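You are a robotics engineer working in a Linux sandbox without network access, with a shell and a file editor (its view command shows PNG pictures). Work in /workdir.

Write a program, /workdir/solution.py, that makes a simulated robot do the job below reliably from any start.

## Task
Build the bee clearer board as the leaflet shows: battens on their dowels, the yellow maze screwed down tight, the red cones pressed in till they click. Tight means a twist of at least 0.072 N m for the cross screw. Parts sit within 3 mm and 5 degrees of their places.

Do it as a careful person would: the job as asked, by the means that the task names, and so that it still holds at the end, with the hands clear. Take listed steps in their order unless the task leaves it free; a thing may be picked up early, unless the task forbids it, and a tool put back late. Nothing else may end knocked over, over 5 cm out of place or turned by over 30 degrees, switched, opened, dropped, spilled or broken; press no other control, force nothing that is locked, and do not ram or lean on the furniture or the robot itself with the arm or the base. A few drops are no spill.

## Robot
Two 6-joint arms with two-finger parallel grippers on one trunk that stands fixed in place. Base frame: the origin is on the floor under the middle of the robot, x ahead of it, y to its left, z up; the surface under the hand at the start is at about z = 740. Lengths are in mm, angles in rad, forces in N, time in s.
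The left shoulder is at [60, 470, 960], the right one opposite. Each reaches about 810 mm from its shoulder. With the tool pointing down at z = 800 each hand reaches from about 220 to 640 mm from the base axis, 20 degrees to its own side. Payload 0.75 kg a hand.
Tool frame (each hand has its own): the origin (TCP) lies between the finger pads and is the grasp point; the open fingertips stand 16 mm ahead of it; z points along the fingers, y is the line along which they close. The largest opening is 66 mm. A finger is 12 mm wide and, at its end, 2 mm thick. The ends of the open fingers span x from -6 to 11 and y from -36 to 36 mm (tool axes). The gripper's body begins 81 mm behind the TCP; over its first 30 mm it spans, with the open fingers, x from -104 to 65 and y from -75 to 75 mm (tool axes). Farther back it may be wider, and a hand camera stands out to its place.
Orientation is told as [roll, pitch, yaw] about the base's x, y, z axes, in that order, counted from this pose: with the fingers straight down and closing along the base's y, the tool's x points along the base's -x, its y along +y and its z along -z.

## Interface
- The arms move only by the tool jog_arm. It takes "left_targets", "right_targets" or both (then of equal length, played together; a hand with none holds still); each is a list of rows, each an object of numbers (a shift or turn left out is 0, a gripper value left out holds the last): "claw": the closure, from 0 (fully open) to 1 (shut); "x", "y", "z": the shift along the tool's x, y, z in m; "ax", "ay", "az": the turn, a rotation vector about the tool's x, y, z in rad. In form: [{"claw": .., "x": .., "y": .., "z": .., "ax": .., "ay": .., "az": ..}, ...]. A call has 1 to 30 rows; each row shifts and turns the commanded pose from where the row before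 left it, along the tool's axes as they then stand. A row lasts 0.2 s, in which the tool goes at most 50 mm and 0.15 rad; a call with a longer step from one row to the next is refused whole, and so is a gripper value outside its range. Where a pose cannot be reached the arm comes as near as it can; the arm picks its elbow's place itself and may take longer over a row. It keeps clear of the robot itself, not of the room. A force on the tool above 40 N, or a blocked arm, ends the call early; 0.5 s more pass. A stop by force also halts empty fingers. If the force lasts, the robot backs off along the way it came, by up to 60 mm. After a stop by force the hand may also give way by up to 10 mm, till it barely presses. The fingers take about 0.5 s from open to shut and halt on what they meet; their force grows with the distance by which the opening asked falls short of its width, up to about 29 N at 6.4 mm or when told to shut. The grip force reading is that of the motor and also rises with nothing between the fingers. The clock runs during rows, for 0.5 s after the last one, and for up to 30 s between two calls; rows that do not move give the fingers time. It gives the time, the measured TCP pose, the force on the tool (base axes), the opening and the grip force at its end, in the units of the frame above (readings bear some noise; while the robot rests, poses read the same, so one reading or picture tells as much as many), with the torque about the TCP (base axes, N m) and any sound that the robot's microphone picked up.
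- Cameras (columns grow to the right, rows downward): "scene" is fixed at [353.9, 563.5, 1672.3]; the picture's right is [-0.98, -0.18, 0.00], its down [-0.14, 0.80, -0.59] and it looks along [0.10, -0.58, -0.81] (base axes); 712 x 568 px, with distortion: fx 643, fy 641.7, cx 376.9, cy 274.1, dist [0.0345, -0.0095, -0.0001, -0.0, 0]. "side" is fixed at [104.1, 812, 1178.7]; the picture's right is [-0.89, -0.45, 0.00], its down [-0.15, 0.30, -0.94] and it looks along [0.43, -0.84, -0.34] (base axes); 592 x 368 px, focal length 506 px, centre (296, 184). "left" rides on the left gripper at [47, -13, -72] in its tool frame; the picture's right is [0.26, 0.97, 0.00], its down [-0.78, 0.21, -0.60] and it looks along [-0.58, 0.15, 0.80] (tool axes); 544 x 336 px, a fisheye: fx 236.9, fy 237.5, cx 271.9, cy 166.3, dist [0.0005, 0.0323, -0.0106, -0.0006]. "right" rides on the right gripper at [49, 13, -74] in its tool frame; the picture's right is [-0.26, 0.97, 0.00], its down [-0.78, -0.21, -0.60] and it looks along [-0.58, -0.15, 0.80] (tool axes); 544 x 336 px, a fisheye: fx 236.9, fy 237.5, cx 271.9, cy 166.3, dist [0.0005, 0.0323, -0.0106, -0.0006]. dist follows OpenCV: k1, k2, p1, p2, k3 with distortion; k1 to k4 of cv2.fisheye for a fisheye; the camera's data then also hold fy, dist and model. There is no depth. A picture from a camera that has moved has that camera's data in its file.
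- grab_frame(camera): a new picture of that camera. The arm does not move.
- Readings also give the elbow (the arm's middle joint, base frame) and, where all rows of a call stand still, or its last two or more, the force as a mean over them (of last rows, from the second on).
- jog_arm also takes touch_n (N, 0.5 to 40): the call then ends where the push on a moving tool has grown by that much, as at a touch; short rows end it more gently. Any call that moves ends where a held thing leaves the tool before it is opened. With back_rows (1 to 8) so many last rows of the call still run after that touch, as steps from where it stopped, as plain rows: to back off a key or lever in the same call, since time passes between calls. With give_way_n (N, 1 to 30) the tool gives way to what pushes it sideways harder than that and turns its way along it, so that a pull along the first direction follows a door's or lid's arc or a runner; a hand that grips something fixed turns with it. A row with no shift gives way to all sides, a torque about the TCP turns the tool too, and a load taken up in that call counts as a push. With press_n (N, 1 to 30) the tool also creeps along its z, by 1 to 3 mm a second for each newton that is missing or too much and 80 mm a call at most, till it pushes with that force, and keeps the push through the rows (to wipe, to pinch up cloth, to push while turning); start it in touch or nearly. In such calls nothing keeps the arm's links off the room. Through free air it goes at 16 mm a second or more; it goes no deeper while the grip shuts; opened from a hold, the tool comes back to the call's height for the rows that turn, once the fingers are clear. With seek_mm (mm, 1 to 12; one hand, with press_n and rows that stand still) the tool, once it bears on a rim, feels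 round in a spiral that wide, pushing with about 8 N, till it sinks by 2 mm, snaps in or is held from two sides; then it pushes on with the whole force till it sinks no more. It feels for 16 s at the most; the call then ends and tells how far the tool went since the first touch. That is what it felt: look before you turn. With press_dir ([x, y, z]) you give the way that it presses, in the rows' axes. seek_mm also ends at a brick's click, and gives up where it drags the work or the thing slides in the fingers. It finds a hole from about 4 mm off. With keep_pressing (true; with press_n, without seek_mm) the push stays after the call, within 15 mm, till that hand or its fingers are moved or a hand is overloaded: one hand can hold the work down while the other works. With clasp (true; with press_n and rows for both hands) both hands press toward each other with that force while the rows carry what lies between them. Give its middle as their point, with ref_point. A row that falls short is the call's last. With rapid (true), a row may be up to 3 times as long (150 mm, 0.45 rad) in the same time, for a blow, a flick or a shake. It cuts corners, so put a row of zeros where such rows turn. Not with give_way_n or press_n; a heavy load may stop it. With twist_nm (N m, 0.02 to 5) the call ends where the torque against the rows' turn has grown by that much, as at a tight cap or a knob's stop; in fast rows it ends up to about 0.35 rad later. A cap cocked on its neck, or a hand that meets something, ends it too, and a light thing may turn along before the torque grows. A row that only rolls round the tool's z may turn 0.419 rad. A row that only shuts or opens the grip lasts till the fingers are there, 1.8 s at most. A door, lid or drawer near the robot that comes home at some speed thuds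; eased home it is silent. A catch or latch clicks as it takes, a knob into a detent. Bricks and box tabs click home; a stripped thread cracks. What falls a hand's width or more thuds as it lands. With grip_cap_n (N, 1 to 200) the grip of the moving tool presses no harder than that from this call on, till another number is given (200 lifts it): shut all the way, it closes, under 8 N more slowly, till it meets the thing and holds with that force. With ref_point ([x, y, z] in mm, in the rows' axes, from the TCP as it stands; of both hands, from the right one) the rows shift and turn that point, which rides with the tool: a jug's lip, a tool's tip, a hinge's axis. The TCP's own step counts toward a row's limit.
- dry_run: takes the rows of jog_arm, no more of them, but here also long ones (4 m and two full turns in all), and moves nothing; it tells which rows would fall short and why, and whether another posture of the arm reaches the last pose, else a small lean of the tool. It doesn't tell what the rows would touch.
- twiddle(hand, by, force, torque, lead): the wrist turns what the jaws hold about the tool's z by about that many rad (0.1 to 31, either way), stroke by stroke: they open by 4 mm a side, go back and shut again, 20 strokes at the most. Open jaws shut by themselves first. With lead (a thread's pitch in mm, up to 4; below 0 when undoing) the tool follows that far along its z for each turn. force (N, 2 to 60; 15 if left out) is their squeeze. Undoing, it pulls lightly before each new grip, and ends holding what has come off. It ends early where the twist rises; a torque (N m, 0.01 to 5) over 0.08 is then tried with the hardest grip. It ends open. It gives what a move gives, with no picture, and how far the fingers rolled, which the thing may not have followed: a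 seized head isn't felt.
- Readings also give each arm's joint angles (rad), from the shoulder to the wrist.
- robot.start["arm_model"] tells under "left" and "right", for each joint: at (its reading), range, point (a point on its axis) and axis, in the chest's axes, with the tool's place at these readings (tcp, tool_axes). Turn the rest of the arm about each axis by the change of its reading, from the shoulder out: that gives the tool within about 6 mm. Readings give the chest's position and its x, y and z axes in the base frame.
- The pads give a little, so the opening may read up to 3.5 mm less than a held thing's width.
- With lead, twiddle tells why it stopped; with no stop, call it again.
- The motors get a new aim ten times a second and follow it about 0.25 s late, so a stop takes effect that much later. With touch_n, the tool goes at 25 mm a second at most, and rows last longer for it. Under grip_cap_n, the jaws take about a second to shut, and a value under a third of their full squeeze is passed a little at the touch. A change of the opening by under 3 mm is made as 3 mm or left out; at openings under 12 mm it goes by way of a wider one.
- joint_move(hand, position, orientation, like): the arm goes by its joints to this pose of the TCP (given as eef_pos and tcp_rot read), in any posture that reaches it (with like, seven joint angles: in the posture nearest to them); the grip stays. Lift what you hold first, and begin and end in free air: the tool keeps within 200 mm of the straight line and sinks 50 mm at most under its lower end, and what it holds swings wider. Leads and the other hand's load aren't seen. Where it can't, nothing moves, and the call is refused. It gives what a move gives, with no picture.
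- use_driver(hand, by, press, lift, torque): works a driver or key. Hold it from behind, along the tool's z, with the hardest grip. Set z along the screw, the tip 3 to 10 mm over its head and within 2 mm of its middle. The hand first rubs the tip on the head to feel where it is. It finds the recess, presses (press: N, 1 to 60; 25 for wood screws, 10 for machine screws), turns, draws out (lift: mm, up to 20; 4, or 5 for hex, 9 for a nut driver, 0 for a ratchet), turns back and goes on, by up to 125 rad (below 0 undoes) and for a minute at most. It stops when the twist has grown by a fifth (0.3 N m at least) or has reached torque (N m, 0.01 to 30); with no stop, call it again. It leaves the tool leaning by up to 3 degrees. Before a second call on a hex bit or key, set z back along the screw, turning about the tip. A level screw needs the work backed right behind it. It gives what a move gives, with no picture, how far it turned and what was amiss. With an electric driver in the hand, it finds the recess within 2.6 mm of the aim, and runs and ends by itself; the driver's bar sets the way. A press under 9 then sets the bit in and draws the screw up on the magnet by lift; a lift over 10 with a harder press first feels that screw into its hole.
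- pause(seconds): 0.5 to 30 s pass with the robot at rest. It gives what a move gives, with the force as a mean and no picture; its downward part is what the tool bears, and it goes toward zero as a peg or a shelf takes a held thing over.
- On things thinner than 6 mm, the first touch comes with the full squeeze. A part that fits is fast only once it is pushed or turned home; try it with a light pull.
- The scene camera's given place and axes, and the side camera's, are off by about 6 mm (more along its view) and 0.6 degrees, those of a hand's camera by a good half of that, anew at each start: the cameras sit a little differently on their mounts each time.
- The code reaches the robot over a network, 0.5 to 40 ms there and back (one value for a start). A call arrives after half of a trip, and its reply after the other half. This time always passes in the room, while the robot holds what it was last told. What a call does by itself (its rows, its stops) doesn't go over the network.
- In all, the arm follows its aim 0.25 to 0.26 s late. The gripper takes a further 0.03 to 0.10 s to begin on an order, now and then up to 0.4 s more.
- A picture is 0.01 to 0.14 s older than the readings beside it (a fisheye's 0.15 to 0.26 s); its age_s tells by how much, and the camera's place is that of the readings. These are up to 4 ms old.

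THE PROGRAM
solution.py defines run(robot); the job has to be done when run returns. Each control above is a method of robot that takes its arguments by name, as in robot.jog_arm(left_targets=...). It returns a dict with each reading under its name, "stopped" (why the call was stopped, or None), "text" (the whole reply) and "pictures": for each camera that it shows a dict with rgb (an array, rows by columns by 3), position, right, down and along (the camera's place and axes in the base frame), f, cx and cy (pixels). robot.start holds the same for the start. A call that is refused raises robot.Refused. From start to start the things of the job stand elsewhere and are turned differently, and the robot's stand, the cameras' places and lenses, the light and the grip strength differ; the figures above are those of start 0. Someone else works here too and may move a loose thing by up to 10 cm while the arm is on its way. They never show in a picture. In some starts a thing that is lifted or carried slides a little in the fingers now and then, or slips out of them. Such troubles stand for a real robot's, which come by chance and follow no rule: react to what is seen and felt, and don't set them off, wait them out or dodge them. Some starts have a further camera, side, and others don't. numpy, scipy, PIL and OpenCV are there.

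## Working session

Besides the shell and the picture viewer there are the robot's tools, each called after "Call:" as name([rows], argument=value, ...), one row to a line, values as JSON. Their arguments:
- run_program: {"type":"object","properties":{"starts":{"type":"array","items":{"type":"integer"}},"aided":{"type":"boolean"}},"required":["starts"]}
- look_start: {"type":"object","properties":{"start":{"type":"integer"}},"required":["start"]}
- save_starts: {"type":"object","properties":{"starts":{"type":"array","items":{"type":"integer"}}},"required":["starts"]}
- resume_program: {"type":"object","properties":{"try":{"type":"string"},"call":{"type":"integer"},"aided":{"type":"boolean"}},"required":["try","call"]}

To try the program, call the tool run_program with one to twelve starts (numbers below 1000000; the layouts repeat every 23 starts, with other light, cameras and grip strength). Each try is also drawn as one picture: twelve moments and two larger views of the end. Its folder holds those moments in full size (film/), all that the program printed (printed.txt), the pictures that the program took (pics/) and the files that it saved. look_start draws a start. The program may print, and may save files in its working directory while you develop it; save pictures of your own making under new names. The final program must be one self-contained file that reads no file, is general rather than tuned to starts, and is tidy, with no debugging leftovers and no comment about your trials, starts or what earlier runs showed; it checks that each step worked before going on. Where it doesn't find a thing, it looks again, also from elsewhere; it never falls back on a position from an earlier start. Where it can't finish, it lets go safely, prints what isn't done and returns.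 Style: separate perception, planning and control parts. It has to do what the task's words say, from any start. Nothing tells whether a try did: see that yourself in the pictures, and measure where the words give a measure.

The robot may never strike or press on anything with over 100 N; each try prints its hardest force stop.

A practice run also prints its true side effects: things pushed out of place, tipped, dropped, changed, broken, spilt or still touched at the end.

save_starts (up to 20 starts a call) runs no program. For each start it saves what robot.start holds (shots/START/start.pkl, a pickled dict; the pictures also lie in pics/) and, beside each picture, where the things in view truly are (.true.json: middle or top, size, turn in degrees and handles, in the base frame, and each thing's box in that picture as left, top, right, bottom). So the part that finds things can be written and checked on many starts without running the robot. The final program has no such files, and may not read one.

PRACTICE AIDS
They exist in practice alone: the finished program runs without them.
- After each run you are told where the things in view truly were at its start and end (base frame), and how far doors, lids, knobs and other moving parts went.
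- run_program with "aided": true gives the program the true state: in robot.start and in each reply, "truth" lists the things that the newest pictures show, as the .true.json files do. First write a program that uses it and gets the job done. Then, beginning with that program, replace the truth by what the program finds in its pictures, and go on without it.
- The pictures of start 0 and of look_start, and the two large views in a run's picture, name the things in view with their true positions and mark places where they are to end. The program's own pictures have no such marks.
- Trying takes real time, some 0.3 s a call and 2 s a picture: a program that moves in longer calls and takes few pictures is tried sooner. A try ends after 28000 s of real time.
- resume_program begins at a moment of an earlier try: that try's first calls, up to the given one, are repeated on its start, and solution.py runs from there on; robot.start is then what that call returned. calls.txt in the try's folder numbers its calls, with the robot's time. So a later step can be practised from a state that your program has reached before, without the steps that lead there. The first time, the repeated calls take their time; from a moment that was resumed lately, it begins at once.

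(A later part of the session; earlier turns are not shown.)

```bash
cd /workdir
cat src/50_plan.py
```

```text
# ======================================================================================
# Planning: free room and reach
# ======================================================================================

def box_points(low, high, step):
    """Points on a box's faces."""
    axes = [np.linspace(a, b, int(np.ceil((b - a) / step)) + 1) for a, b in zip(low, high)]
    points = np.stack(np.meshgrid(*axes), -1).reshape(-1, 3)
    return points[(np.isclose(points, low) | np.isclose(points, high)).any(1)]


@functools.cache
def outline_points(shape):
    return np.concatenate([box_points(low, high, 12) for low, high in shape.blocks])


@functools.cache
def hand_points(opening):
    """Points on the hand in the tool's axes, and the room that each of them wants to spare."""
    fingers = np.concatenate(Fingers(opening).hulls(12)[:2] + Fingers(opening).hulls(2)[2:])
    body = np.concatenate([box_points((-32, -75, -111), (32, 75, -81), 18),
                           box_points((-104, -26, -140), (-32, 26, -81), 18),
                           box_points((32, -28, -96), (65, 28, -60), 15),
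                           box_points((-40, -40, -240), (40, 40, -111), 40)])
    return np.concatenate([fingers, body]), np.r_[np.zeros(len(fingers)), np.full(len(body), 6.0)]


class Room:
    """The table top and all that stands on it or next to it."""

    WALL_GAP = 20.0

    def __init__(self):
        self.things = []
        self.front, self.right = 0.0, -1000.0       # the table's edges
        self.trunk = Part(Lump((-400, -700, 0), (188, 700, 838)), pose())

    def of(self, shape):
        return [thing for thing in self.things if thing.shape is shape]

    @staticmethod
    def distances(points, things):
        """How far each point is from the nearest of the things, up to 60; below 0 inside one."""
        gaps = np.full(len(points), 60.0)
        for thing in things:
            local, blocks = apply(inverse(thing.frame), points), thing.shape.blocks
            near = np.all((local > blocks[:, 0].min(0) - 60) & (local < blocks[:, 1].max(0) + 60), 1)
            if near.any():
                beyond = np.maximum(blocks[:, None, 0] - local[near], local[near] - blocks[:, None, 1])
                distances = norm(np.maximum(beyond, 0)) + np.minimum(beyond.max(-1), 0)
                gaps[near] = np.minimum(gaps[near], distances.min(0))
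        return gaps

    def gaps(self, points, ignore=()):
        """How far each point is from the nearest thing or the wall, the table aside."""
        things = [thing for thing in self.things + [self.trunk] if thing not in ignore]
        return np.minimum(self.distances(points, things), points[:, 1] - (self.right - self.WALL_GAP))

    def hand_gap(self, tool, opening, ignore=()):
        points, spare = hand_points(round(opening))
        points = apply(tool, points)
        return (np.minimum(self.gaps(points, ignore), points[:, 2] - TABLE) - spare).min()

    def crowding(self, tool, opening, ignore):
        """The cost of the hand's nearness to things; a light brush is allowed."""
        gap = self.hand_gap(tool, opening, ignore)
        if gap < -3:
            return np.inf
        beside = self.hand_gap(raised(tool, 4), opening, ignore) if gap < 6 else gap
        return max(2.5 - gap, 0) ** 2 / 2 + max(6 - beside, 0) ** 2 / 12

    def on_table(self, points, margin):
        return np.all(points[..., :2] > (self.front + margin, self.right + margin), -1)


class FreeRoom:
    """How much room there is for a part round each point of the table and of the board's top."""

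    CELL = 6.0
    MARKS = np.array([(x, y, 14) for x, y in Board.CONE_HOLES + [(0, 0)]]
                     + [(x, y, 3) for x, y, _ in BOARD.dowels + BOARD.pegs])

    def __init__(self, room, board, part, reserved=()):
        self.corner = np.array([room.front, room.right])
        axes = [np.arange(low, high, self.CELL) for low, high in zip(self.corner, (720, 560))]
        self.points = np.stack(np.meshgrid(*axes, [TABLE], indexing="ij"), -1)[:, :, 0].copy()
        points = self.points.reshape(-1, 3)
        local = apply(inverse(board.frame), points)[:, :2]
        beyond = np.abs(local) - Board.HALF
        outside = norm(np.maximum(beyond, 0)) + np.minimum(beyond.max(1), 0)
        points[outside < 0, 2] += Board.THICK
        others = [thing for thing in room.things if thing not in (part, board)] + list(reserved)
        self.gaps = np.min([np.abs(outside), room.distances(points + 3 * EZ, others),
                            (points[:, :2] - self.corner - (15, 45)).min(1),
                            (norm(local[:, None] - self.MARKS[:, :2]) - self.MARKS[:, 2]).min(1)],
                           0).reshape(self.points.shape[:2])

    def spots(self, radius):
        return self.points[::3, ::3][self.gaps[::3, ::3] > radius]

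    def beds(self, shape):
        """Poses in which a part could lie with room for the fingers round it."""
        if shape is CONE:
            return np.array([lying_cone(spot, heading) for spot in self.spots(38) for heading in circle(12)])
        length, width, _ = shape.blocks[:, 1].max(0)
        spots, beds = self.spots(width + 14), []
        for yaw in circle(24):
            middle_line = spots[:, None] + np.linspace(-1, 1, 13)[:, None] * (length - width / 2) * rot_z(yaw)[:, 0]
            cells = np.moveaxis((middle_line[..., :2] - self.corner) / self.CELL, -1, 0)
            gaps = ndimage.map_coordinates(self.gaps, cells, order=1).min(1)
            beds += [pose(spot, rot_z(yaw)) for spot in spots[gaps > 24]]
        return np.array(beds)


def strain(arm, tools):
    """How ill tool poses suit an arm; infinite for those out of its reach."""
    q, span = arm.model.postures(tools)
    swivel, bend, roll = np.abs(q[..., 3]), q[..., 4], np.abs(q[..., 5])
    excess = np.stack([(span - 553) / 20, (290 - span) / 30, (q[..., 1] - 1.07) / 0.05, (0.6 - bend) / 0.17,
                       (bend - 1.7) / 0.17, (swivel - 0.4) / 0.8, (roll - 2.2) / 0.28], -1)
    return np.where(excess.max(-1) > 2.15, np.inf, np.square(np.maximum(excess, 0)).sum(-1))


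def looking_at(arm, point, distance, turn=0.0, slant=0.0):
    """An easy tool pose from which the hand's camera sees the point, at least so much aslant, or None."""
    outward, sight = rot_z(heading_of(point - arm.shoulder)), unit(np.array([-0.45, 0, 0.9]))
    axes = np.array([outward @ rot_y(-lean) @ rot_z(turn) @ DOWN for lean in deg(np.arange(-20, 50, 5))])
    tools = np.array([pose(point - own @ ((48, 0, -74) + distance * sight), own) for own in axes])
    costs = strain(arm, tools) + 4 * (1 + tools[:, 2, 2])
    costs[(tools[:, 2, 3] < TABLE + 70) | (axes[:, 2] @ sight < -np.cos(slant))] = np.inf
    return tools[costs.argmin()] if np.isfinite(costs.min()) else None


def route(arm, goal, room, load):
    """Joint angles that lead to the goal, with the shoulder lifted on the way as far as is needed."""
    ignore = [] if load is None else [load]

    def gap(q):
        tool = arm.model.tool(q)
        hand = room.hand_gap(tool, arm.opening, ignore)
        if load is None:
            return hand
        points = apply(tool @ load.local, outline_points(load.shape))
        return min(hand, room.gaps(points, ignore).min(), points[:, 2].min() - TABLE)

    steps = 3 + int(np.abs(goal - arm.q) @ (600, 600, 500, 200, 200, 150) / 35)
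    wanted = min(15, gap(arm.q) - 2, gap(goal) - 2) if steps < 6 else 15
    best = (-np.inf, None)
    for lift in (0, 0.03, 0.06, 0.1, 0.15, 0.22, 0.3):
        ends = np.array([arm.q, goal]) - lift * np.eye(6)[1]
        least = min(map(gap, np.linspace(*ends, steps)))
        best = max(best, (least - 20 * lift, lift))
        if least >= wanted:
            break
    return [goal] if best[1] == 0 else [*(np.array([arm.q, goal]) - best[1] * np.eye(6)[1]), goal]


# ======================================================================================
# Planning: grips and moves
# ======================================================================================

Grip = collections.namedtuple("Grip", "tool opening cost")        # the tool in the part's axes
Move = collections.namedtuple("Move", "cost arm grip target")


def fingertips_at(point, axes):
    """The tool pose at which the fingertips' lowest corner is level with the point."""
    corner = 5.5 * abs(axes[2, 0]) * EZ
    return pose(point + corner - axes @ (Fingers.PAD_MIDDLE, 0, Fingers.TIP), axes)


def batten_grips(batten, insets=(44,)):
    """Grips across a batten, with the camera over the nearer end."""
    return [Grip(fingertips_at(rot_z(turn) @ (inset - batten.half, 0, 3.5), tool_axes(turn, deg(lean))),
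                 opening, ((lean - 10) / 18) ** 2 + abs(inset - insets[0]) / 40 + (32 - opening) / 6)
            for turn in (0, np.pi) for lean in range(-30, 51, 10) for inset in insets
            for opening in (32, 26)]


def maze_grips():
    return [Grip(fingertips_at(np.array([x, 0, 2.5]), tool_axes(turn, deg(lean))), 65,
                 (lean / 18) ** 2 + abs(x) / 20)
            for turn in (0, np.pi) for lean in range(-30, 41, 10) for x in (0, -10, 10)]


def screw_grips():
    return [Grip(fingertips_at(-0.8 * EZ, tool_axes(turn, deg(lean))), 20, (lean / 18) ** 2)
            for turn in circle(24) for lean in range(0, 46, 4)]


def standing_cone_grips():
    """Grips from above that bring the fingertips down on the flange."""
    return [Grip(fingertips_at((Cone.FLANGE + 1.0) * EZ, tool_axes(turn, deg(lean))), 44, (lean / 8) ** 2)
            for turn in circle(24) for lean in range(0, 21, 4)]


def lying_cone_grip(turn, lean, roll=0.0, cost=0.0):
    """A grip on the band. With turn pi the camera is on the tip's side."""
    axes = rot_z(roll) @ rot_y(-Cone.LYING_TILT) @ tool_axes(turn, lean)
    return Grip(pose(10.5 * EZ - axes @ Fingers.PAD, axes), 46, cost)


def carrying_cone_grips():
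    return [lying_cone_grip(turn, deg(lean), deg(roll), (lean / 25) ** 2 + (roll / 12) ** 2)
            for turn in (0, np.pi) for lean in range(-40, 51, 10) for roll in range(-30, 31, 10)]


def righting_cone_grips():
    """Grips from the tip's side, so that the cone can be swung upright."""
    return [lying_cone_grip(np.pi, deg(50)), lying_cone_grip(0, deg(-40), cost=1.0)]


def teetering_cone(point, heading, tilt):
    """A cone on its collar's rim, from where it falls upright."""
    axes = rot_z(heading) @ rot_y(tilt)
    return pose(point + Cone.COLLAR * axes[:, 2] + 12.4 * np.sin(tilt) * EZ, axes)


def at_rest(shape, frame):
    """The pose that a part comes to rest in; a teetering cone falls upright."""
    if shape is not CONE or is_lying(frame):
        return frame
    rim = apply(frame, -Cone.COLLAR * EZ)
    return pose(rim + (Cone.COLLAR - 12.4 * np.sin(tilt_of(frame))) * EZ)


def grips_for(shape, frame):
    if shape is CONE:
        return carrying_cone_grips() if is_lying(frame) else standing_cone_grips()
    return batten_grips(SHORT, (98, 72, 44)) if shape is SHORT else maze_grips() if shape is MAZE else screw_grips()


def grip_strains(arm, frames, grips):
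    """For each pose of a part and each grip, how ill it suits the arm."""
    tools = np.array([grip.tool for grip in grips])
    return strain(arm, np.array(frames)[:, None] @ tools) + [grip.cost for grip in grips]


def upright_strain(arms, points):
    """How ill it suits the better arm to reach the points from straight above."""
    return np.min([strain(arm, np.array([fingertips_at(point, tool_axes(heading_of(point - arm.shoulder)))
                                         for point in points])) for arm in arms], 0)


class Planner:
    """Chooses grips, resting places and the board's working place."""

    EASY = 7.0

    def __init__(self, arms, room, board):
        self.arms, self.room, self.board = arms, room, board

    def move(self, part, grips, targets, extra=0.0, start=None, accept=None, arms=None):
        """The easiest way for an arm to take the part to one of the targets, or None.

        Extra adds a cost to each target; accept may turn a target down; start replaces the part's pose.
        """
        arms, targets = arms or self.arms, np.array(targets)
        start = part.frame if start is None else start
        if not len(targets):
            return None
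        costs = np.full((len(arms), len(grips), len(targets)), np.inf)
        for a, arm in enumerate(arms):
            taking = grip_strains(arm, [start], grips)[0]
            for g in np.argsort(taking)[:min(np.isfinite(taking).sum(), 60)]:
                taking[g] += self.room.crowding(start @ grips[g].tool, grips[g].opening, [part])
                if np.isfinite(taking[g]):
                    costs[a, g] = taking[g] + strain(arm, targets @ grips[g].tool) + extra
        best, accepted, weighed = Move(np.inf, None, None, None), {}, 0
        for a, g, t in zip(*np.unravel_index(np.argsort(costs, axis=None), costs.shape)):
            if costs[a, g, t] >= best.cost - 0.2 or weighed > 400 or len(accepted) > 60:
                break
            if accepted.get(t, True):
                weighed += 1
                cost = costs[a, g, t] + self.room.crowding(targets[t] @ grips[g].tool, grips[g].opening, [part])
                if cost < best.cost and t not in accepted:
                    accepted[t] = accept is None or accept(targets[t])
                if cost < best.cost and accepted[t]:
                    best = Move(cost, arms[a], grips[g], targets[t])
        return best if best.arm is not None else None

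    def two_handed(self, batten, target):
        """A grip near each end of a long batten that also suits its target, or None."""
        chosen = {}
        for arm in self.arms:
            side = np.sign(arm.shoulder[1] * batten.frame[1, 0])
            own = [grip for grip in batten_grips(LONG, (44, 70, 110)) if grip.tool[0, 3] * side > 0]
            move = self.move(batten, own, [target], arms=[arm])
            note("two", arm.hand, move and move.cost)  # DEV
            if move is None:
                return None
            chosen[arm] = move.grip
        return chosen

    def fitting(self, part, slot, start=None):
        """The move that takes a part straight to its slot, or None."""
        targets = self.board.frame @ slot.seats @ pose(Screw.STANDING * EZ * (part.shape is SCREW))
        return self.move(part, grips_for(part.shape, pose()), targets, start=start)

    def _fitting_strain(self, slot, frames):
        """Roughly how hard it is to take a part from each of these poses to its slot."""
        grips, costs = grips_for(slot.shape, pose()), []
        for arm in self.arms:
            seating = grip_strains(arm, self.board.frame @ slot.seats, grips).min(0)
            easy = np.argsort(seating)[:16]
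            costs.append((grip_strains(arm, frames, [grips[g] for g in easy]) + seating[easy]).min(1))
        return np.min(costs, 0)

    def _nearby(self, part, frames, costs, count):
        """The cheapest of the poses and their costs, the way there included."""
        costs = costs + norm(frames[:, :3, 3] - part.frame[:3, 3]) / 150
        best = np.argsort(costs)[:min(count, np.isfinite(costs).sum())]
        return frames[best], costs[best]

    def relay(self, part, slot):
        """A move to a place from which the part can be fitted, or None."""
        free = FreeRoom(self.room, self.board, part)
        beds = free.beds(part.shape) if part.shape is not CONE else np.array(
            [pose(spot + Cone.COLLAR * EZ, rot_z(yaw)) for spot in free.spots(28) for yaw in circle(6)])
        if not len(beds):
            return None

        def can_be_fitted(bed):
            then = self.fitting(part, slot, bed)
            return then is not None and then.cost < self.EASY

        beds, costs = self._nearby(part, beds, self._fitting_strain(slot, beds), 900)
        return self.move(part, grips_for(part.shape, part.frame), beds, costs, accept=can_be_fitted)

    def righting(self, cone, slot, reserved=()):
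        """The next move for a lying cone: upright, best within the slot's reach, or to where that can be done."""
        free = FreeRoom(self.room, self.board, cone, reserved)
        spots = free.spots(28)
        if not len(spots):
            return None
        standing = np.array([pose(spot + Cone.COLLAR * EZ) for spot in spots])
        onward = upright_strain(self.arms, spots)
        if slot is not None:
            onward = np.minimum(onward + 3, self._fitting_strain(slot, standing))

        def swing(start):
            extra = onward + norm(spots - start[:3, 3]) / 150
            best = np.argsort(extra)[:20]
            targets = [teetering_cone(spot, heading, deg(16)) for spot in spots[best] for heading in circle(18)]
            return self.move(cone, righting_cone_grips(), targets, np.repeat(extra[best], 18), start)

        def can_be_righted(bed):
            then = swing(bed)
            return then is not None and then.cost < onward.min() + 6

        direct, beds = swing(cone.frame), free.beds(CONE)
        if not len(beds) or direct is not None and direct.cost < onward.min() + 7:
            return direct
        ease = np.min([grip_strains(arm, beds, righting_cone_grips()).min(1) for arm in self.arms], 0)
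        beds, costs = self._nearby(cone, beds, ease, 600)
        return self.move(cone, carrying_cone_grips(), beds, costs, accept=can_be_righted) or direct

    def clearing(self, part, reserved):
        """A move that takes a part out of reserved room, or None."""
        move = self.righting(part, None, reserved) if part.shape is CONE and is_lying(part.frame) else None
        free = FreeRoom(self.room, self.board, part, reserved)
        beds = free.beds(part.shape) if is_lying(part.frame) or part.shape is not CONE else np.array(
            [pose(spot + Cone.COLLAR * EZ, rot_z(yaw)) for spot in free.spots(28) for yaw in circle(6)])
        if move is not None or not len(beds):
            return move
        return self.move(part, grips_for(part.shape, part.frame), *self._nearby(part, beds, 0.0, 900))

    def board_way(self, place):
        """The room that the board and the fingers on it need on the way to a place."""
        twist, outline = twist_between(self.board.frame, place), Lump((-270, -115, -9), (270, 128, 40))
        return [Part(outline, nudged(self.board.frame, share * twist)) for share in np.linspace(0, 1, 7)]

    def intruders(self, way):
        """The things on the table that stand in a way."""
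        def intrudes(thing):
            points = apply(thing.frame, outline_points(thing.shape))
            return self.room.distances(points, way).min() < min(self.room.distances(points, way[:1]).min() - 2, 0)

        return [thing for thing in self.room.things if self.board not in (thing, thing.carrier) and intrudes(thing)]

    def working_place(self):
        """Where the board is to lie so that the arms reach all of it."""
        places = np.array([flat_pose(x, y, TABLE + Board.THICK, np.pi / 2)
                           for x in self.room.front + np.arange(97, 200, 12) for y in np.arange(-200, 30, 12)])
        costs = norm(places[:, :3, 3] - self.board.frame[:3, 3]) / 250
        screws = [screw.frame[:3, 3] for screw in self.room.of(SCREW)]
        fetcher = min(self.arms, key=lambda arm: sum(norm(screw - arm.shoulder) for screw in screws))
        for slot in SLOTS:
            seats = places @ slot.seats[0]
            if slot.shape is LONG:
                for arm in self.arms:
                    own = [grip for grip in batten_grips(LONG) if grip.tool[0, 3] * arm.shoulder[1] > 0]
                    costs += grip_strains(arm, seats, own).min(1)
            elif slot.shape in (SCREW, CONE):
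                costs += upright_strain(self.arms, seats[:, :3, 3]) * (2 if slot.shape is SCREW else 1)
            if slot.shape is SCREW:
                costs += grip_strains(fetcher, seats, screw_grips()).min(1)
        least, best = np.inf, self.board.frame
        for index in np.argsort(costs):
            if costs[index] >= least:
                break
            inside = [thing.shape for thing in self.intruders(self.board_way(places[index]))]
            cost = costs[index] + sum(1.5 if shape in (SHORT, MAZE, CONE) else 50 for shape in inside
                                      if shape is not LONG)
            if cost < least:
                least, best = cost, places[index]
        note("place", best[:2, 3], least)  # DEV
        return best
```

```bash
cd /workdir && cat src/70_hands.py src/90_job.py
```

```text
# ======================================================================================
# Control: taking, carrying and fitting parts
# ======================================================================================

class Hold:
    """A part in one hand or in both, with each tool's pose in the part's axes."""

    def __init__(self, part, grips):
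        self.part, self.arms, self.origin = part, list(grips), part.frame
        self.grips = {arm: grip.tool for arm, grip in grips.items()}
        self.opening = min(grip.opening for grip in grips.values())
        self.widths = {arm: arm.opening for arm in grips}
        part.carrier, part.seat = self.arms[0], None
        self.regrip(self.arms[0], self.grips[self.arms[0]])

    def regrip(self, arm, grip):
        self.grips[arm] = grip
        self.part.local = inverse(self.grips[self.arms[0]])

    def expected(self, arm):
        """The part's pose by this hand's grip, and in line with the other hand if that holds it too."""
        frame, pivot = arm.tool @ inverse(self.grips[arm]), apply(arm.tool, Fingers.PAD)
        for other in set(self.arms) - {arm}:
            assumed, actual = (unit(apply(tool, Fingers.PAD) - pivot) for tool in (frame @ self.grips[other], other.tool))
            frame = pose(pivot, rot(cross(assumed, actual))) @ shifted(frame, -pivot)
        return frame

    def tools(self, frame):
        """The tools' poses that bring the part to this pose."""
        return {arm: frame @ grip for arm, grip in self.grips.items()}

    def slipped(self):
        return [arm for arm, width in self.widths.items() if arm.opening < 0.55 * width]


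def all_raised(tools, height):
    return {arm: raised(tool, height) for arm, tool in tools.items()}


class Hands:
    """The basic things that the hands do with parts."""

    HOVER, LIFT, CARRYING_SPEED = 38.0, 32.0, 0.7

    def __init__(self, rig, room, sight):
        self.rig, self.room, self.sight, self.board = rig, room, sight, sight.board
        self.hold = None

    def travel(self, arm, tool, opening=None):
        """Takes a tool to a pose, over whatever is in the way."""
        load = self.hold.part if self.hold and arm in self.hold.arms else None
        stations = route(arm, arm.joints_for(tool), self.room, load)
        self.rig.swing_through(arm, stations, self.CARRYING_SPEED if load else 1.0, opening=opening)
        note("travel", len(stations), twist_between(tool, arm.tool) * [1, 1, 1, 1e3, 1e3, 1e3])  # DEV

    def rise(self, arms, height):
        self.rig.glide({arm: raised(arm.tool, height) for arm in arms})

    def park(self, arm):
        """Moves a hand up and aside, out of the other's way."""
        rest = pose(arm.shoulder * (0, 0.9, 0) + (370, 0, 960), DOWN)
        if norm(arm.tool[:3, 3] - rest[:3, 3]) > 30:
            self.travel(arm, rest)

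    def make_room_for(self, arms):
        for arm in self.rig.arms.values():
            if arm not in arms:
                self.park(arm)

    def reach_round(self, part, grips):
        """Brings open fingers round a part, having looked at it from close by."""
        self.make_room_for(grips)
        expected = {arm: part.frame @ grip.tool for arm, grip in grips.items()}
        for arm, grip in grips.items():
            self.travel(arm, raised(expected[arm], self.HOVER), grip.opening)
        goals = {arm: self.sight.locate(arm, self.rig.look(arm), part) @ grip.tool for arm, grip in grips.items()}
        if any(norm(arm.misses(goal, [np.zeros(3)])[0, :2]) > 3 for arm, goal in goals.items()):
            self.rig.glide(all_raised(goals, 24))
        self.rig.glide(all_raised(goals, 7))
        self.rig.glide(goals, free=False)
        self.rig.settle(goals, 1.1, 1.1, tries=4)
        note("reached", [twist_between(arm.tool, goal) * [1, 1, 1, 1e3, 1e3, 1e3] for arm, goal in goals.items()])  # DEV

    def shut_on(self, arms, shape):
        self.rig.set_opening(arms, 0, grip_cap_n=20 if shape is CONE else 200)
        note("shut", [arm.opening for arm in arms], [self.rig.reply[a.hand + "_gripper_force"] for a in arms])  # DEV
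        if not all(shape.GRIPPED[0] < arm.opening < shape.GRIPPED[1] for arm in arms):
            raise Mishap(f"the fingers did not close on the {shape.name}")

    def take(self, part, grips):
        self.reach_round(part, grips)
        self.shut_on(grips, part.shape)
        self.hold = Hold(part, grips)
        self.rise(grips, self.LIFT)
        self.check_hold()

    def check_hold(self):
        if self.hold.slipped():
            raise Mishap(f"the {self.hold.part.shape.name} slipped from the fingers")

    def carry(self, frame):
        """Takes the held part to a pose."""
        tools = self.hold.tools(frame)
        if len(tools) == 1:
            self.travel(*tools.popitem())
        else:
            start = self.hold.part.frame
            height = max(start[2, 3], frame[2, 3], TABLE + Board.THICK + Board.DOWEL_HEIGHT + 14)
            for station in (raised(start, height - start[2, 3]), raised(frame, height - frame[2, 3])):
                self.rig.glide(self.hold.tools(station), self.CARRYING_SPEED)
            self.rig.glide(tools)
        self.check_hold()

    def release(self):
        """Opens the fingers and draws them up."""
        hold, self.hold = self.hold, None
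        hold.part.ride(self.board if resting_height(hold.part.frame[:3, 3], self.board) > TABLE else None)
        self.rig.set_opening(hold.arms, hold.opening)
        self.rise(hold.arms, self.HOVER)

    def put_down(self, frame):
        """Sets the held part down at a pose and lets go of it."""
        hold = self.hold
        self.carry(raised(frame, 22))
        for arm in hold.arms:
            self.sight.held(arm, self.rig.look(arm), hold)
        self.rig.glide(hold.tools(raised(frame, 6)))
        self.rig.glide(hold.tools(raised(frame, -0.7)), free=False)
        note("put", twist_between(frame, hold.part.frame) * [1, 1, 1, 1e3, 1e3, 1e3])  # DEV
        self.release()
        hold.part.frame = at_rest(hold.part.shape, frame)
        self.sight.board_was_touched()

    def let_go(self):
        """Frees the hands after a mishap; a part that is still held is put back."""
        hold = self.hold
        with contextlib.suppress(Mishap):
            if hold is not None and not hold.slipped():
                self.rig.glide({arm: raised(arm.tool, 25) for arm in hold.arms})
                self.put_down(hold.origin)
        with contextlib.suppress(Mishap):
            if self.hold is not None and len(hold.slipped()) < len(hold.arms):
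                height = resting_height(hold.part.frame[:3, 3], self.board) + 26
                self.rig.glide({arm: raised(arm.tool, min(height - arm.tool[2, 3], 0))
                                for arm in hold.arms if arm not in hold.slipped()}, 0.3, free=False)
        if self.hold is not None:
            self.hold = None
            hold.part.ride(None)
        for arm in self.rig.arms.values():
            self.rig.set_opening([arm], min(arm.opening + 14, Fingers.WIDEST))
            if arm.tool[2, 3] < TABLE + 80:
                with contextlib.suppress(Mishap):
                    self.rise([arm], 45)
        self.sight.board_was_touched()

    def pull_board(self, batten, grips, place):
        """Slides the board to a place by a batten that sits on its dowels."""
        self.reach_round(batten, grips)
        self.shut_on(grips, LONG)
        shift = place @ inverse(self.board.frame)
        self.rig.glide({arm: shift @ arm.tool for arm in grips}, 0.3, free=False)
        self.board.frame = place
        self.sight.calibration.board_may_have_moved(4, 0.015)
        self.rig.set_opening(grips, min(grip.opening for grip in grips.values()))
        self.rise(grips, self.HOVER)
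        for arm in grips:
            self.sight.board_in(arm, self.rig.look(arm))

    def press_in(self, arm):
        """Presses on what is held, harder step by step. Tells whether it clicked."""
        start = arm.q
        with contextlib.suppress(Mishap):
            for force in (10, 17, 22, 26, 30, 34, 38):
                if self.rig.clicked:
                    break
                self.rig.swing({arm: arm.pressing(start, -force * EZ)}, free=False)
                note("press", force, arm.tool[:3, 3], arm.force, self.rig.clicked)  # DEV
        self.rig.swing({arm: arm.q}, free=False)
        return self.rig.clicked

    def _aim(self, seat):
        """Looks at the held part and the board. Returns the tools' poses that seat the part."""
        hold, goals = self.hold, {}
        for arm in hold.arms:
            view = self.rig.look(arm)
            self.sight.held(arm, view, hold)
            goals[arm] = self.sight.board_in(arm, view) @ seat @ hold.grips[arm]
        return goals

    def _mating_points(self):
        """For each hand the points of the held part that it has to aim, in its tool's axes."""
        points = {arm: apply(inverse(grip), self.hold.part.shape.holes) for arm, grip in self.hold.grips.items()}
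        if len(points) == 1:
            return points
        return {arm: own[[norm(own).argmin()]] for arm, own in points.items()}

    def mate(self, seat, depth):
        """Lowers the held part onto its seat on the board; it has to slide in by depth."""
        hold = self.hold
        self.carry(raised(self.board.frame @ seat, depth + 14))
        goals = self._aim(seat)
        for attempt in range(6):
            self.rig.glide(all_raised(goals, depth + 3.5))
            goals, points = self._aim(seat), self._mating_points()

            def heights():
                return {arm: -arm.misses(goals[arm], points[arm])[:, 2].mean() for arm in hold.arms}

            self.rig.settle(all_raised(goals, depth + 3), 0.55, 1.5, points)
            note("over", [arm.misses(goals[arm], points[arm]) for arm in hold.arms])  # DEV
            self.rig.glide(all_raised(goals, depth - 7), 0.1, free=False)
            note("down", [arm.misses(goals[arm], points[arm]) for arm in hold.arms], [a.force for a in hold.arms])  # DEV
            self.sight.board_was_touched()
            if max(heights().values()) > depth - 3:
                radii = [0.6, 1, 1.3, 1.5] + [1.6] * 5 + [2.2] * 6 + [1.5, 0.7, 0]
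                self.rig.follow({arm: arm.circling(arm.joints_for(raised(goals[arm], depth - 7)), radii)
                                 for arm in hold.arms}, free=False)
                note("circled", [arm.misses(goals[arm], points[arm]) for arm in hold.arms], [a.force for a in hold.arms])  # DEV
            self.check_hold()
            if max(heights().values()) <= depth - 3:
                self.rig.glide(all_raised(goals, -2), 0.15, free=False)
                note("home", [arm.misses(goals[arm], points[arm]) for arm in hold.arms], [a.force for a in hold.arms])  # DEV
                return goals
            self.rig.glide(all_raised(goals, depth + 8))
        raise Mishap(f"the {hold.part.shape.name} does not go onto its seat")

    def lap_in(self, seat):
        """Lays a short batten in between the long ones, and nudges it along till it drops on its dowels.

        Its shoulders have less play than a hand can aim for. So it is first brought in a little
        inside its seat, where the long battens stand at full height and guide the shoulders.
        """
        hold, (arm,) = self.hold, self.hold.arms
        camera = hold.grips[arm] @ arm.model.mount
        near, far = sorted(SHORT.holes, key=lambda hole: norm(hole - camera[:3, 3]))
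        along, outward = unit(far - near), np.sign(seat[0, 3]) * seat[0, :3]

        def offset(ahead, out, near_up, far_up):
            turn = rot(cross(along, (far_up - near_up) * EZ) / norm(far - near))
            return pose(near + ahead * along + out * outward + near_up * EZ - turn @ near, turn)

        def tool(*offsets):
            return seated @ offset(*offsets) @ hold.grips[arm]

        def state():  # DEV
            m = apply(inverse(seated) @ arm.tool @ inverse(hold.grips[arm]), np.array([near, far])) - (near, far)  # DEV
            return np.c_[m @ along, m @ outward, m[:, 2]], arm.force  # DEV

        for attempt in range(4):
            self.carry(self.board.frame @ seat @ offset(0, 27, 28, 28))
            seated = self._aim(seat)[arm] @ inverse(hold.grips[arm])
            self.rig.trace(arm, [tool(3.5, -5, 27, 33), tool(3.5, -5, 22, 31)])
            self.rig.settle({arm: tool(3.5, -5, 22, 31)}, 1.2, 1.5, self._mating_points(), 3)
            note("over", state())  # DEV
            self.rig.trace(arm, [tool(3.5, -5, 13, 23), tool(-3, -5, 13, 23), tool(-3, -5, 11, 11), tool(-1.5, -5, 8, 7)], 4)
            note("landed", state())  # DEV
            self.sight.board_was_touched()
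            self.check_hold()
            if (apply(inverse(seated) @ hold.part.frame, SHORT.holes) - SHORT.holes)[:, 2].max() < 12.5:
                self.rig.set_opening([arm], SHORT.WIDTH + 4)
                self.rig.trace(arm, [tool(0, out, up, up) for out, up in
                                     ((-3, 8), (1, 7), (4.5, 6), (0, 5), (-4.5, 4), (0, 3), (5.5, 3), (0, 2), (-4, 2), (0, 1))], 4)
                note("home", state())  # DEV
                return
            self.rig.glide({arm: tool(0, -5, 28, 28)})
        raise Mishap("the short batten does not go between the long ones")


# ======================================================================================
# The job
# ======================================================================================

class Job:
    """Fills the slots in the leaflet's order, and looks round anew after each mishap."""

    MISHAPS, STEPS = 14, 120

    def __init__(self, robot):
        self.rig, self.room = Rig(robot), Room()
        self.sight = Sight(self.rig, self.room)
        self.hands = Hands(self.rig, self.room, self.sight)
        self.screwing, self.survey = Screwing(self.hands), Survey(self.hands)
        self.arms, self.board = list(self.rig.arms.values()), self.sight.board
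        self.planner = Planner(self.arms, self.room, self.board)
        self.place, self.tight, self.mishaps = None, [], 0
        self.surveyed = self.inspected = False

    def run(self):
        for _ in range(self.STEPS):
            checkpoint(self)  # DEV
            try:
                if not self.step():
                    break
            except Mishap as mishap:
                print(f"Mishap: {mishap}.")
                note("MISHAP", mishap)  # DEV
                self.mishaps, self.surveyed = self.mishaps + 1, False
                self.hands.let_go()
                if self.mishaps > self.MISHAPS:
                    break
        with contextlib.suppress(Mishap):
            self.hands.make_room_for([])
        undone = [slot.name for slot in SLOTS if not self.done(slot)]
        print("Not done: " + ", ".join(undone) + "." if undone else "The board is built.")

    def occupant(self, slot):
        return next((part for part in self.room.of(slot.shape) if part.seat is not None
                     and norm(part.seat[:3, 3] - slot.seats[0][:3, 3]) < 1), None)

    def done(self, slot):
        part = self.occupant(slot)
        return part is not None and (slot.shape is not SCREW or part in self.tight)

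    def loose(self, shape):
        return [part for part in self.room.of(shape) if part.seat is None]

    def step(self):
        """Does the next thing that is to be done. Tells whether there was one."""
        pending = [slot for slot in SLOTS if not self.done(slot)]
        if not self.surveyed:
            self.survey.look_round()
            self.recognise_seated()
            self.surveyed = True
        elif not pending:
            if self.inspected:
                return False
            self.inspect()
        elif pending[0] is not SLOTS[0] and not self.board_is_in_place():
            self.bring_board()
        else:
            self.work_on([slot for slot in pending if slot.shape is pending[0].shape])
        return True

    def board_is_in_place(self):
        return self.place is not None and norm(self.board.frame[:3, 3] - self.place[:3, 3]) < 25

    def work_on(self, slots):
        """Takes the nearest loose part a step towards one of these alike slots."""
        shape = slots[0].shape
        empty = [slot for slot in slots if self.occupant(slot) is None][:1 if shape is LONG else None]
        if not empty:
            screw = self.occupant(slots[0])
            self.screwing.drive(screw)
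            self.tight.append(screw)
            return
        if not self.loose(shape):
            raise Mishap(f"no {shape.name} is to be found")
        part, slot = min(itertools.product(self.loose(shape), empty), key=lambda pair: norm(
            pair[0].frame[:2, 3] - (self.board.frame @ pair[1].seats[0])[:2, 3]))
        note("WORK", slot.name, part.frame[:3, 3])  # DEV
        if shape is LONG:
            self.take_long(part, self.board.frame @ slot.seats[0])
            self.fit(part, slot.seats[0])
        elif shape is CONE and is_lying(part.frame):
            self.shift(part, self.planner.righting(part, slot))
        else:
            move = self.planner.fitting(part, slot)
            relay = None
            if shape is not SCREW and (move is None or move.cost > 2 * Planner.EASY):
                relay = self.planner.relay(part, slot)
            if move is None or relay is not None and relay.cost < move.cost:
                self.shift(part, relay)
            else:
                note("fit", move.arm.hand, move.cost, np.degrees(tilt_of(DOWN @ (part.frame @ move.grip.tool)[:3, :3])))  # DEV
                seat = min(slot.seats, key=lambda seat: np.abs(self.board.frame @ seat - move.target).sum())
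                self.hands.take(part, {move.arm: move.grip})
                self.fit(part, seat)

    def shift(self, part, move):
        """Carries out a planned move to a resting place."""
        if move is None:
            raise Mishap(f"the {part.shape.name} cannot be taken where it lies")
        note("shift", part.shape.name, move.arm.hand, move.cost, move.target[:3, 3], np.degrees(tilt_of(move.target)))  # DEV
        self.hands.take(part, {move.arm: move.grip})
        self.hands.put_down(move.target)

    def long_grips(self, batten, target):
        if batten.frame[:3, 0] @ target[:3, 0] < 0:
            batten.frame = batten.frame @ pose(axes=rot_z(np.pi))
        grips = self.planner.two_handed(batten, target)
        if grips is None:
            raise Mishap("a long batten or its place is out of reach")
        return grips

    def take_long(self, batten, target):
        self.hands.take(batten, self.long_grips(batten, target))

    def bring_board(self):
        """Takes a step towards pulling the board within reach, since its far side is not."""
        place = self.planner.working_place()
        way = self.planner.board_way(place)
        intruders = [thing for thing in self.planner.intruders(way) if thing.shape in (LONG, SHORT, MAZE, CONE)]
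        part = min(intruders, key=lambda thing: thing.shape is LONG, default=None)
        if part is None:
            batten = self.occupant(SLOTS[0])
            self.hands.pull_board(batten, self.long_grips(batten, place @ batten.seat), place)
            self.place = place
        elif part.shape is LONG:
            ride = self.board.frame @ pose((0, 45, 0))
            self.take_long(part, ride)
            self.hands.put_down(ride)
        else:
            self.shift(part, self.planner.clearing(part, way))

    def fit(self, part, seat):
        """Puts the held part onto its seat, and checks that it sits there."""
        if part.shape is SCREW:
            self.screwing.insert(seat)
            return
        self.rig.clicked = False
        if part.shape is SHORT:
            self.hands.lap_in(seat)
        else:
            self.hands.mate(seat, {LONG: Board.DOWEL_HEIGHT, MAZE: Board.PEG_HEIGHT, CONE: Cone.COLLAR}[part.shape])
        clicked = part.shape is not CONE or self.hands.press_in(self.hands.hold.arms[0])
        self.hands.release()
        if not clicked:
            raise Mishap("the cone did not click")
        if part.shape is CONE:
            part.seat = part.local = seat
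        elif not self.sits(part, seat, (0.9, -0.5, 0)):
            raise Mishap(f"the {part.shape.name} does not sit on its seat")

    def sits(self, part, seat, turns):
        """Looks whether a part is on a seat, and notes it as fitted or as loose."""
        holes, found = apply(self.board.frame @ seat, part.shape.holes), part.frame
        part.carrier, part.seat, part.local = self.board, seat, seat
        for point in holes if part.shape is LONG else [holes.mean(0)]:
            if not any(self._seems_to_sit(part, point, turn) for turn in turns):
                part.seat, part.frame = None, found
                return False
        return True

    def _seems_to_sit(self, part, point, turn):
        arm = min(self.arms, key=lambda arm: norm(arm.shoulder - point))
        tool = looking_at(arm, point, 175, turn * np.sign(arm.shoulder[1]), deg(24))
        if tool is None:
            return False
        self.hands.make_room_for([arm])
        self.hands.travel(arm, tool, Fingers.WIDEST)
        try:
            misses = self.sight.off_seat(arm, self.rig.look(arm), part, part.seat)
        except Mishap:
            return False
        near = norm(apply(part.frame, part.shape.holes) - point) < 130
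        note("sits", part.shape.name, misses[near])  # DEV
        return misses[near].max() < 2.0

    def recognise_seated(self):
        """Counts battens and the maze as fitted where they are found on their seats."""
        for slot in SLOTS:
            for part, seat in itertools.product(self.loose(slot.shape), slot.seats):
                points = [np.sort(apply(frame, slot.shape.holes), 0) for frame in (part.frame, self.board.frame @ seat)]
                if (slot.shape in (LONG, SHORT, MAZE) and self.occupant(slot) is None
                        and np.abs(points[0] - points[1])[:, :2].max() < 10):
                    self.sits(part, seat, (0.9, -0.5, 0))

    def inspect(self):
        """Checks that the short battens, which lie loose on top, have stayed down during the later steps."""
        for part in [self.occupant(slot) for slot in SLOTS if slot.shape is SHORT]:
            if not self.sits(part, part.seat, (-0.5, 0.9, 0)):
                raise Mishap("a short batten has left its seat")
        self.inspected = True


def run(robot):
    Job(robot).run()
```

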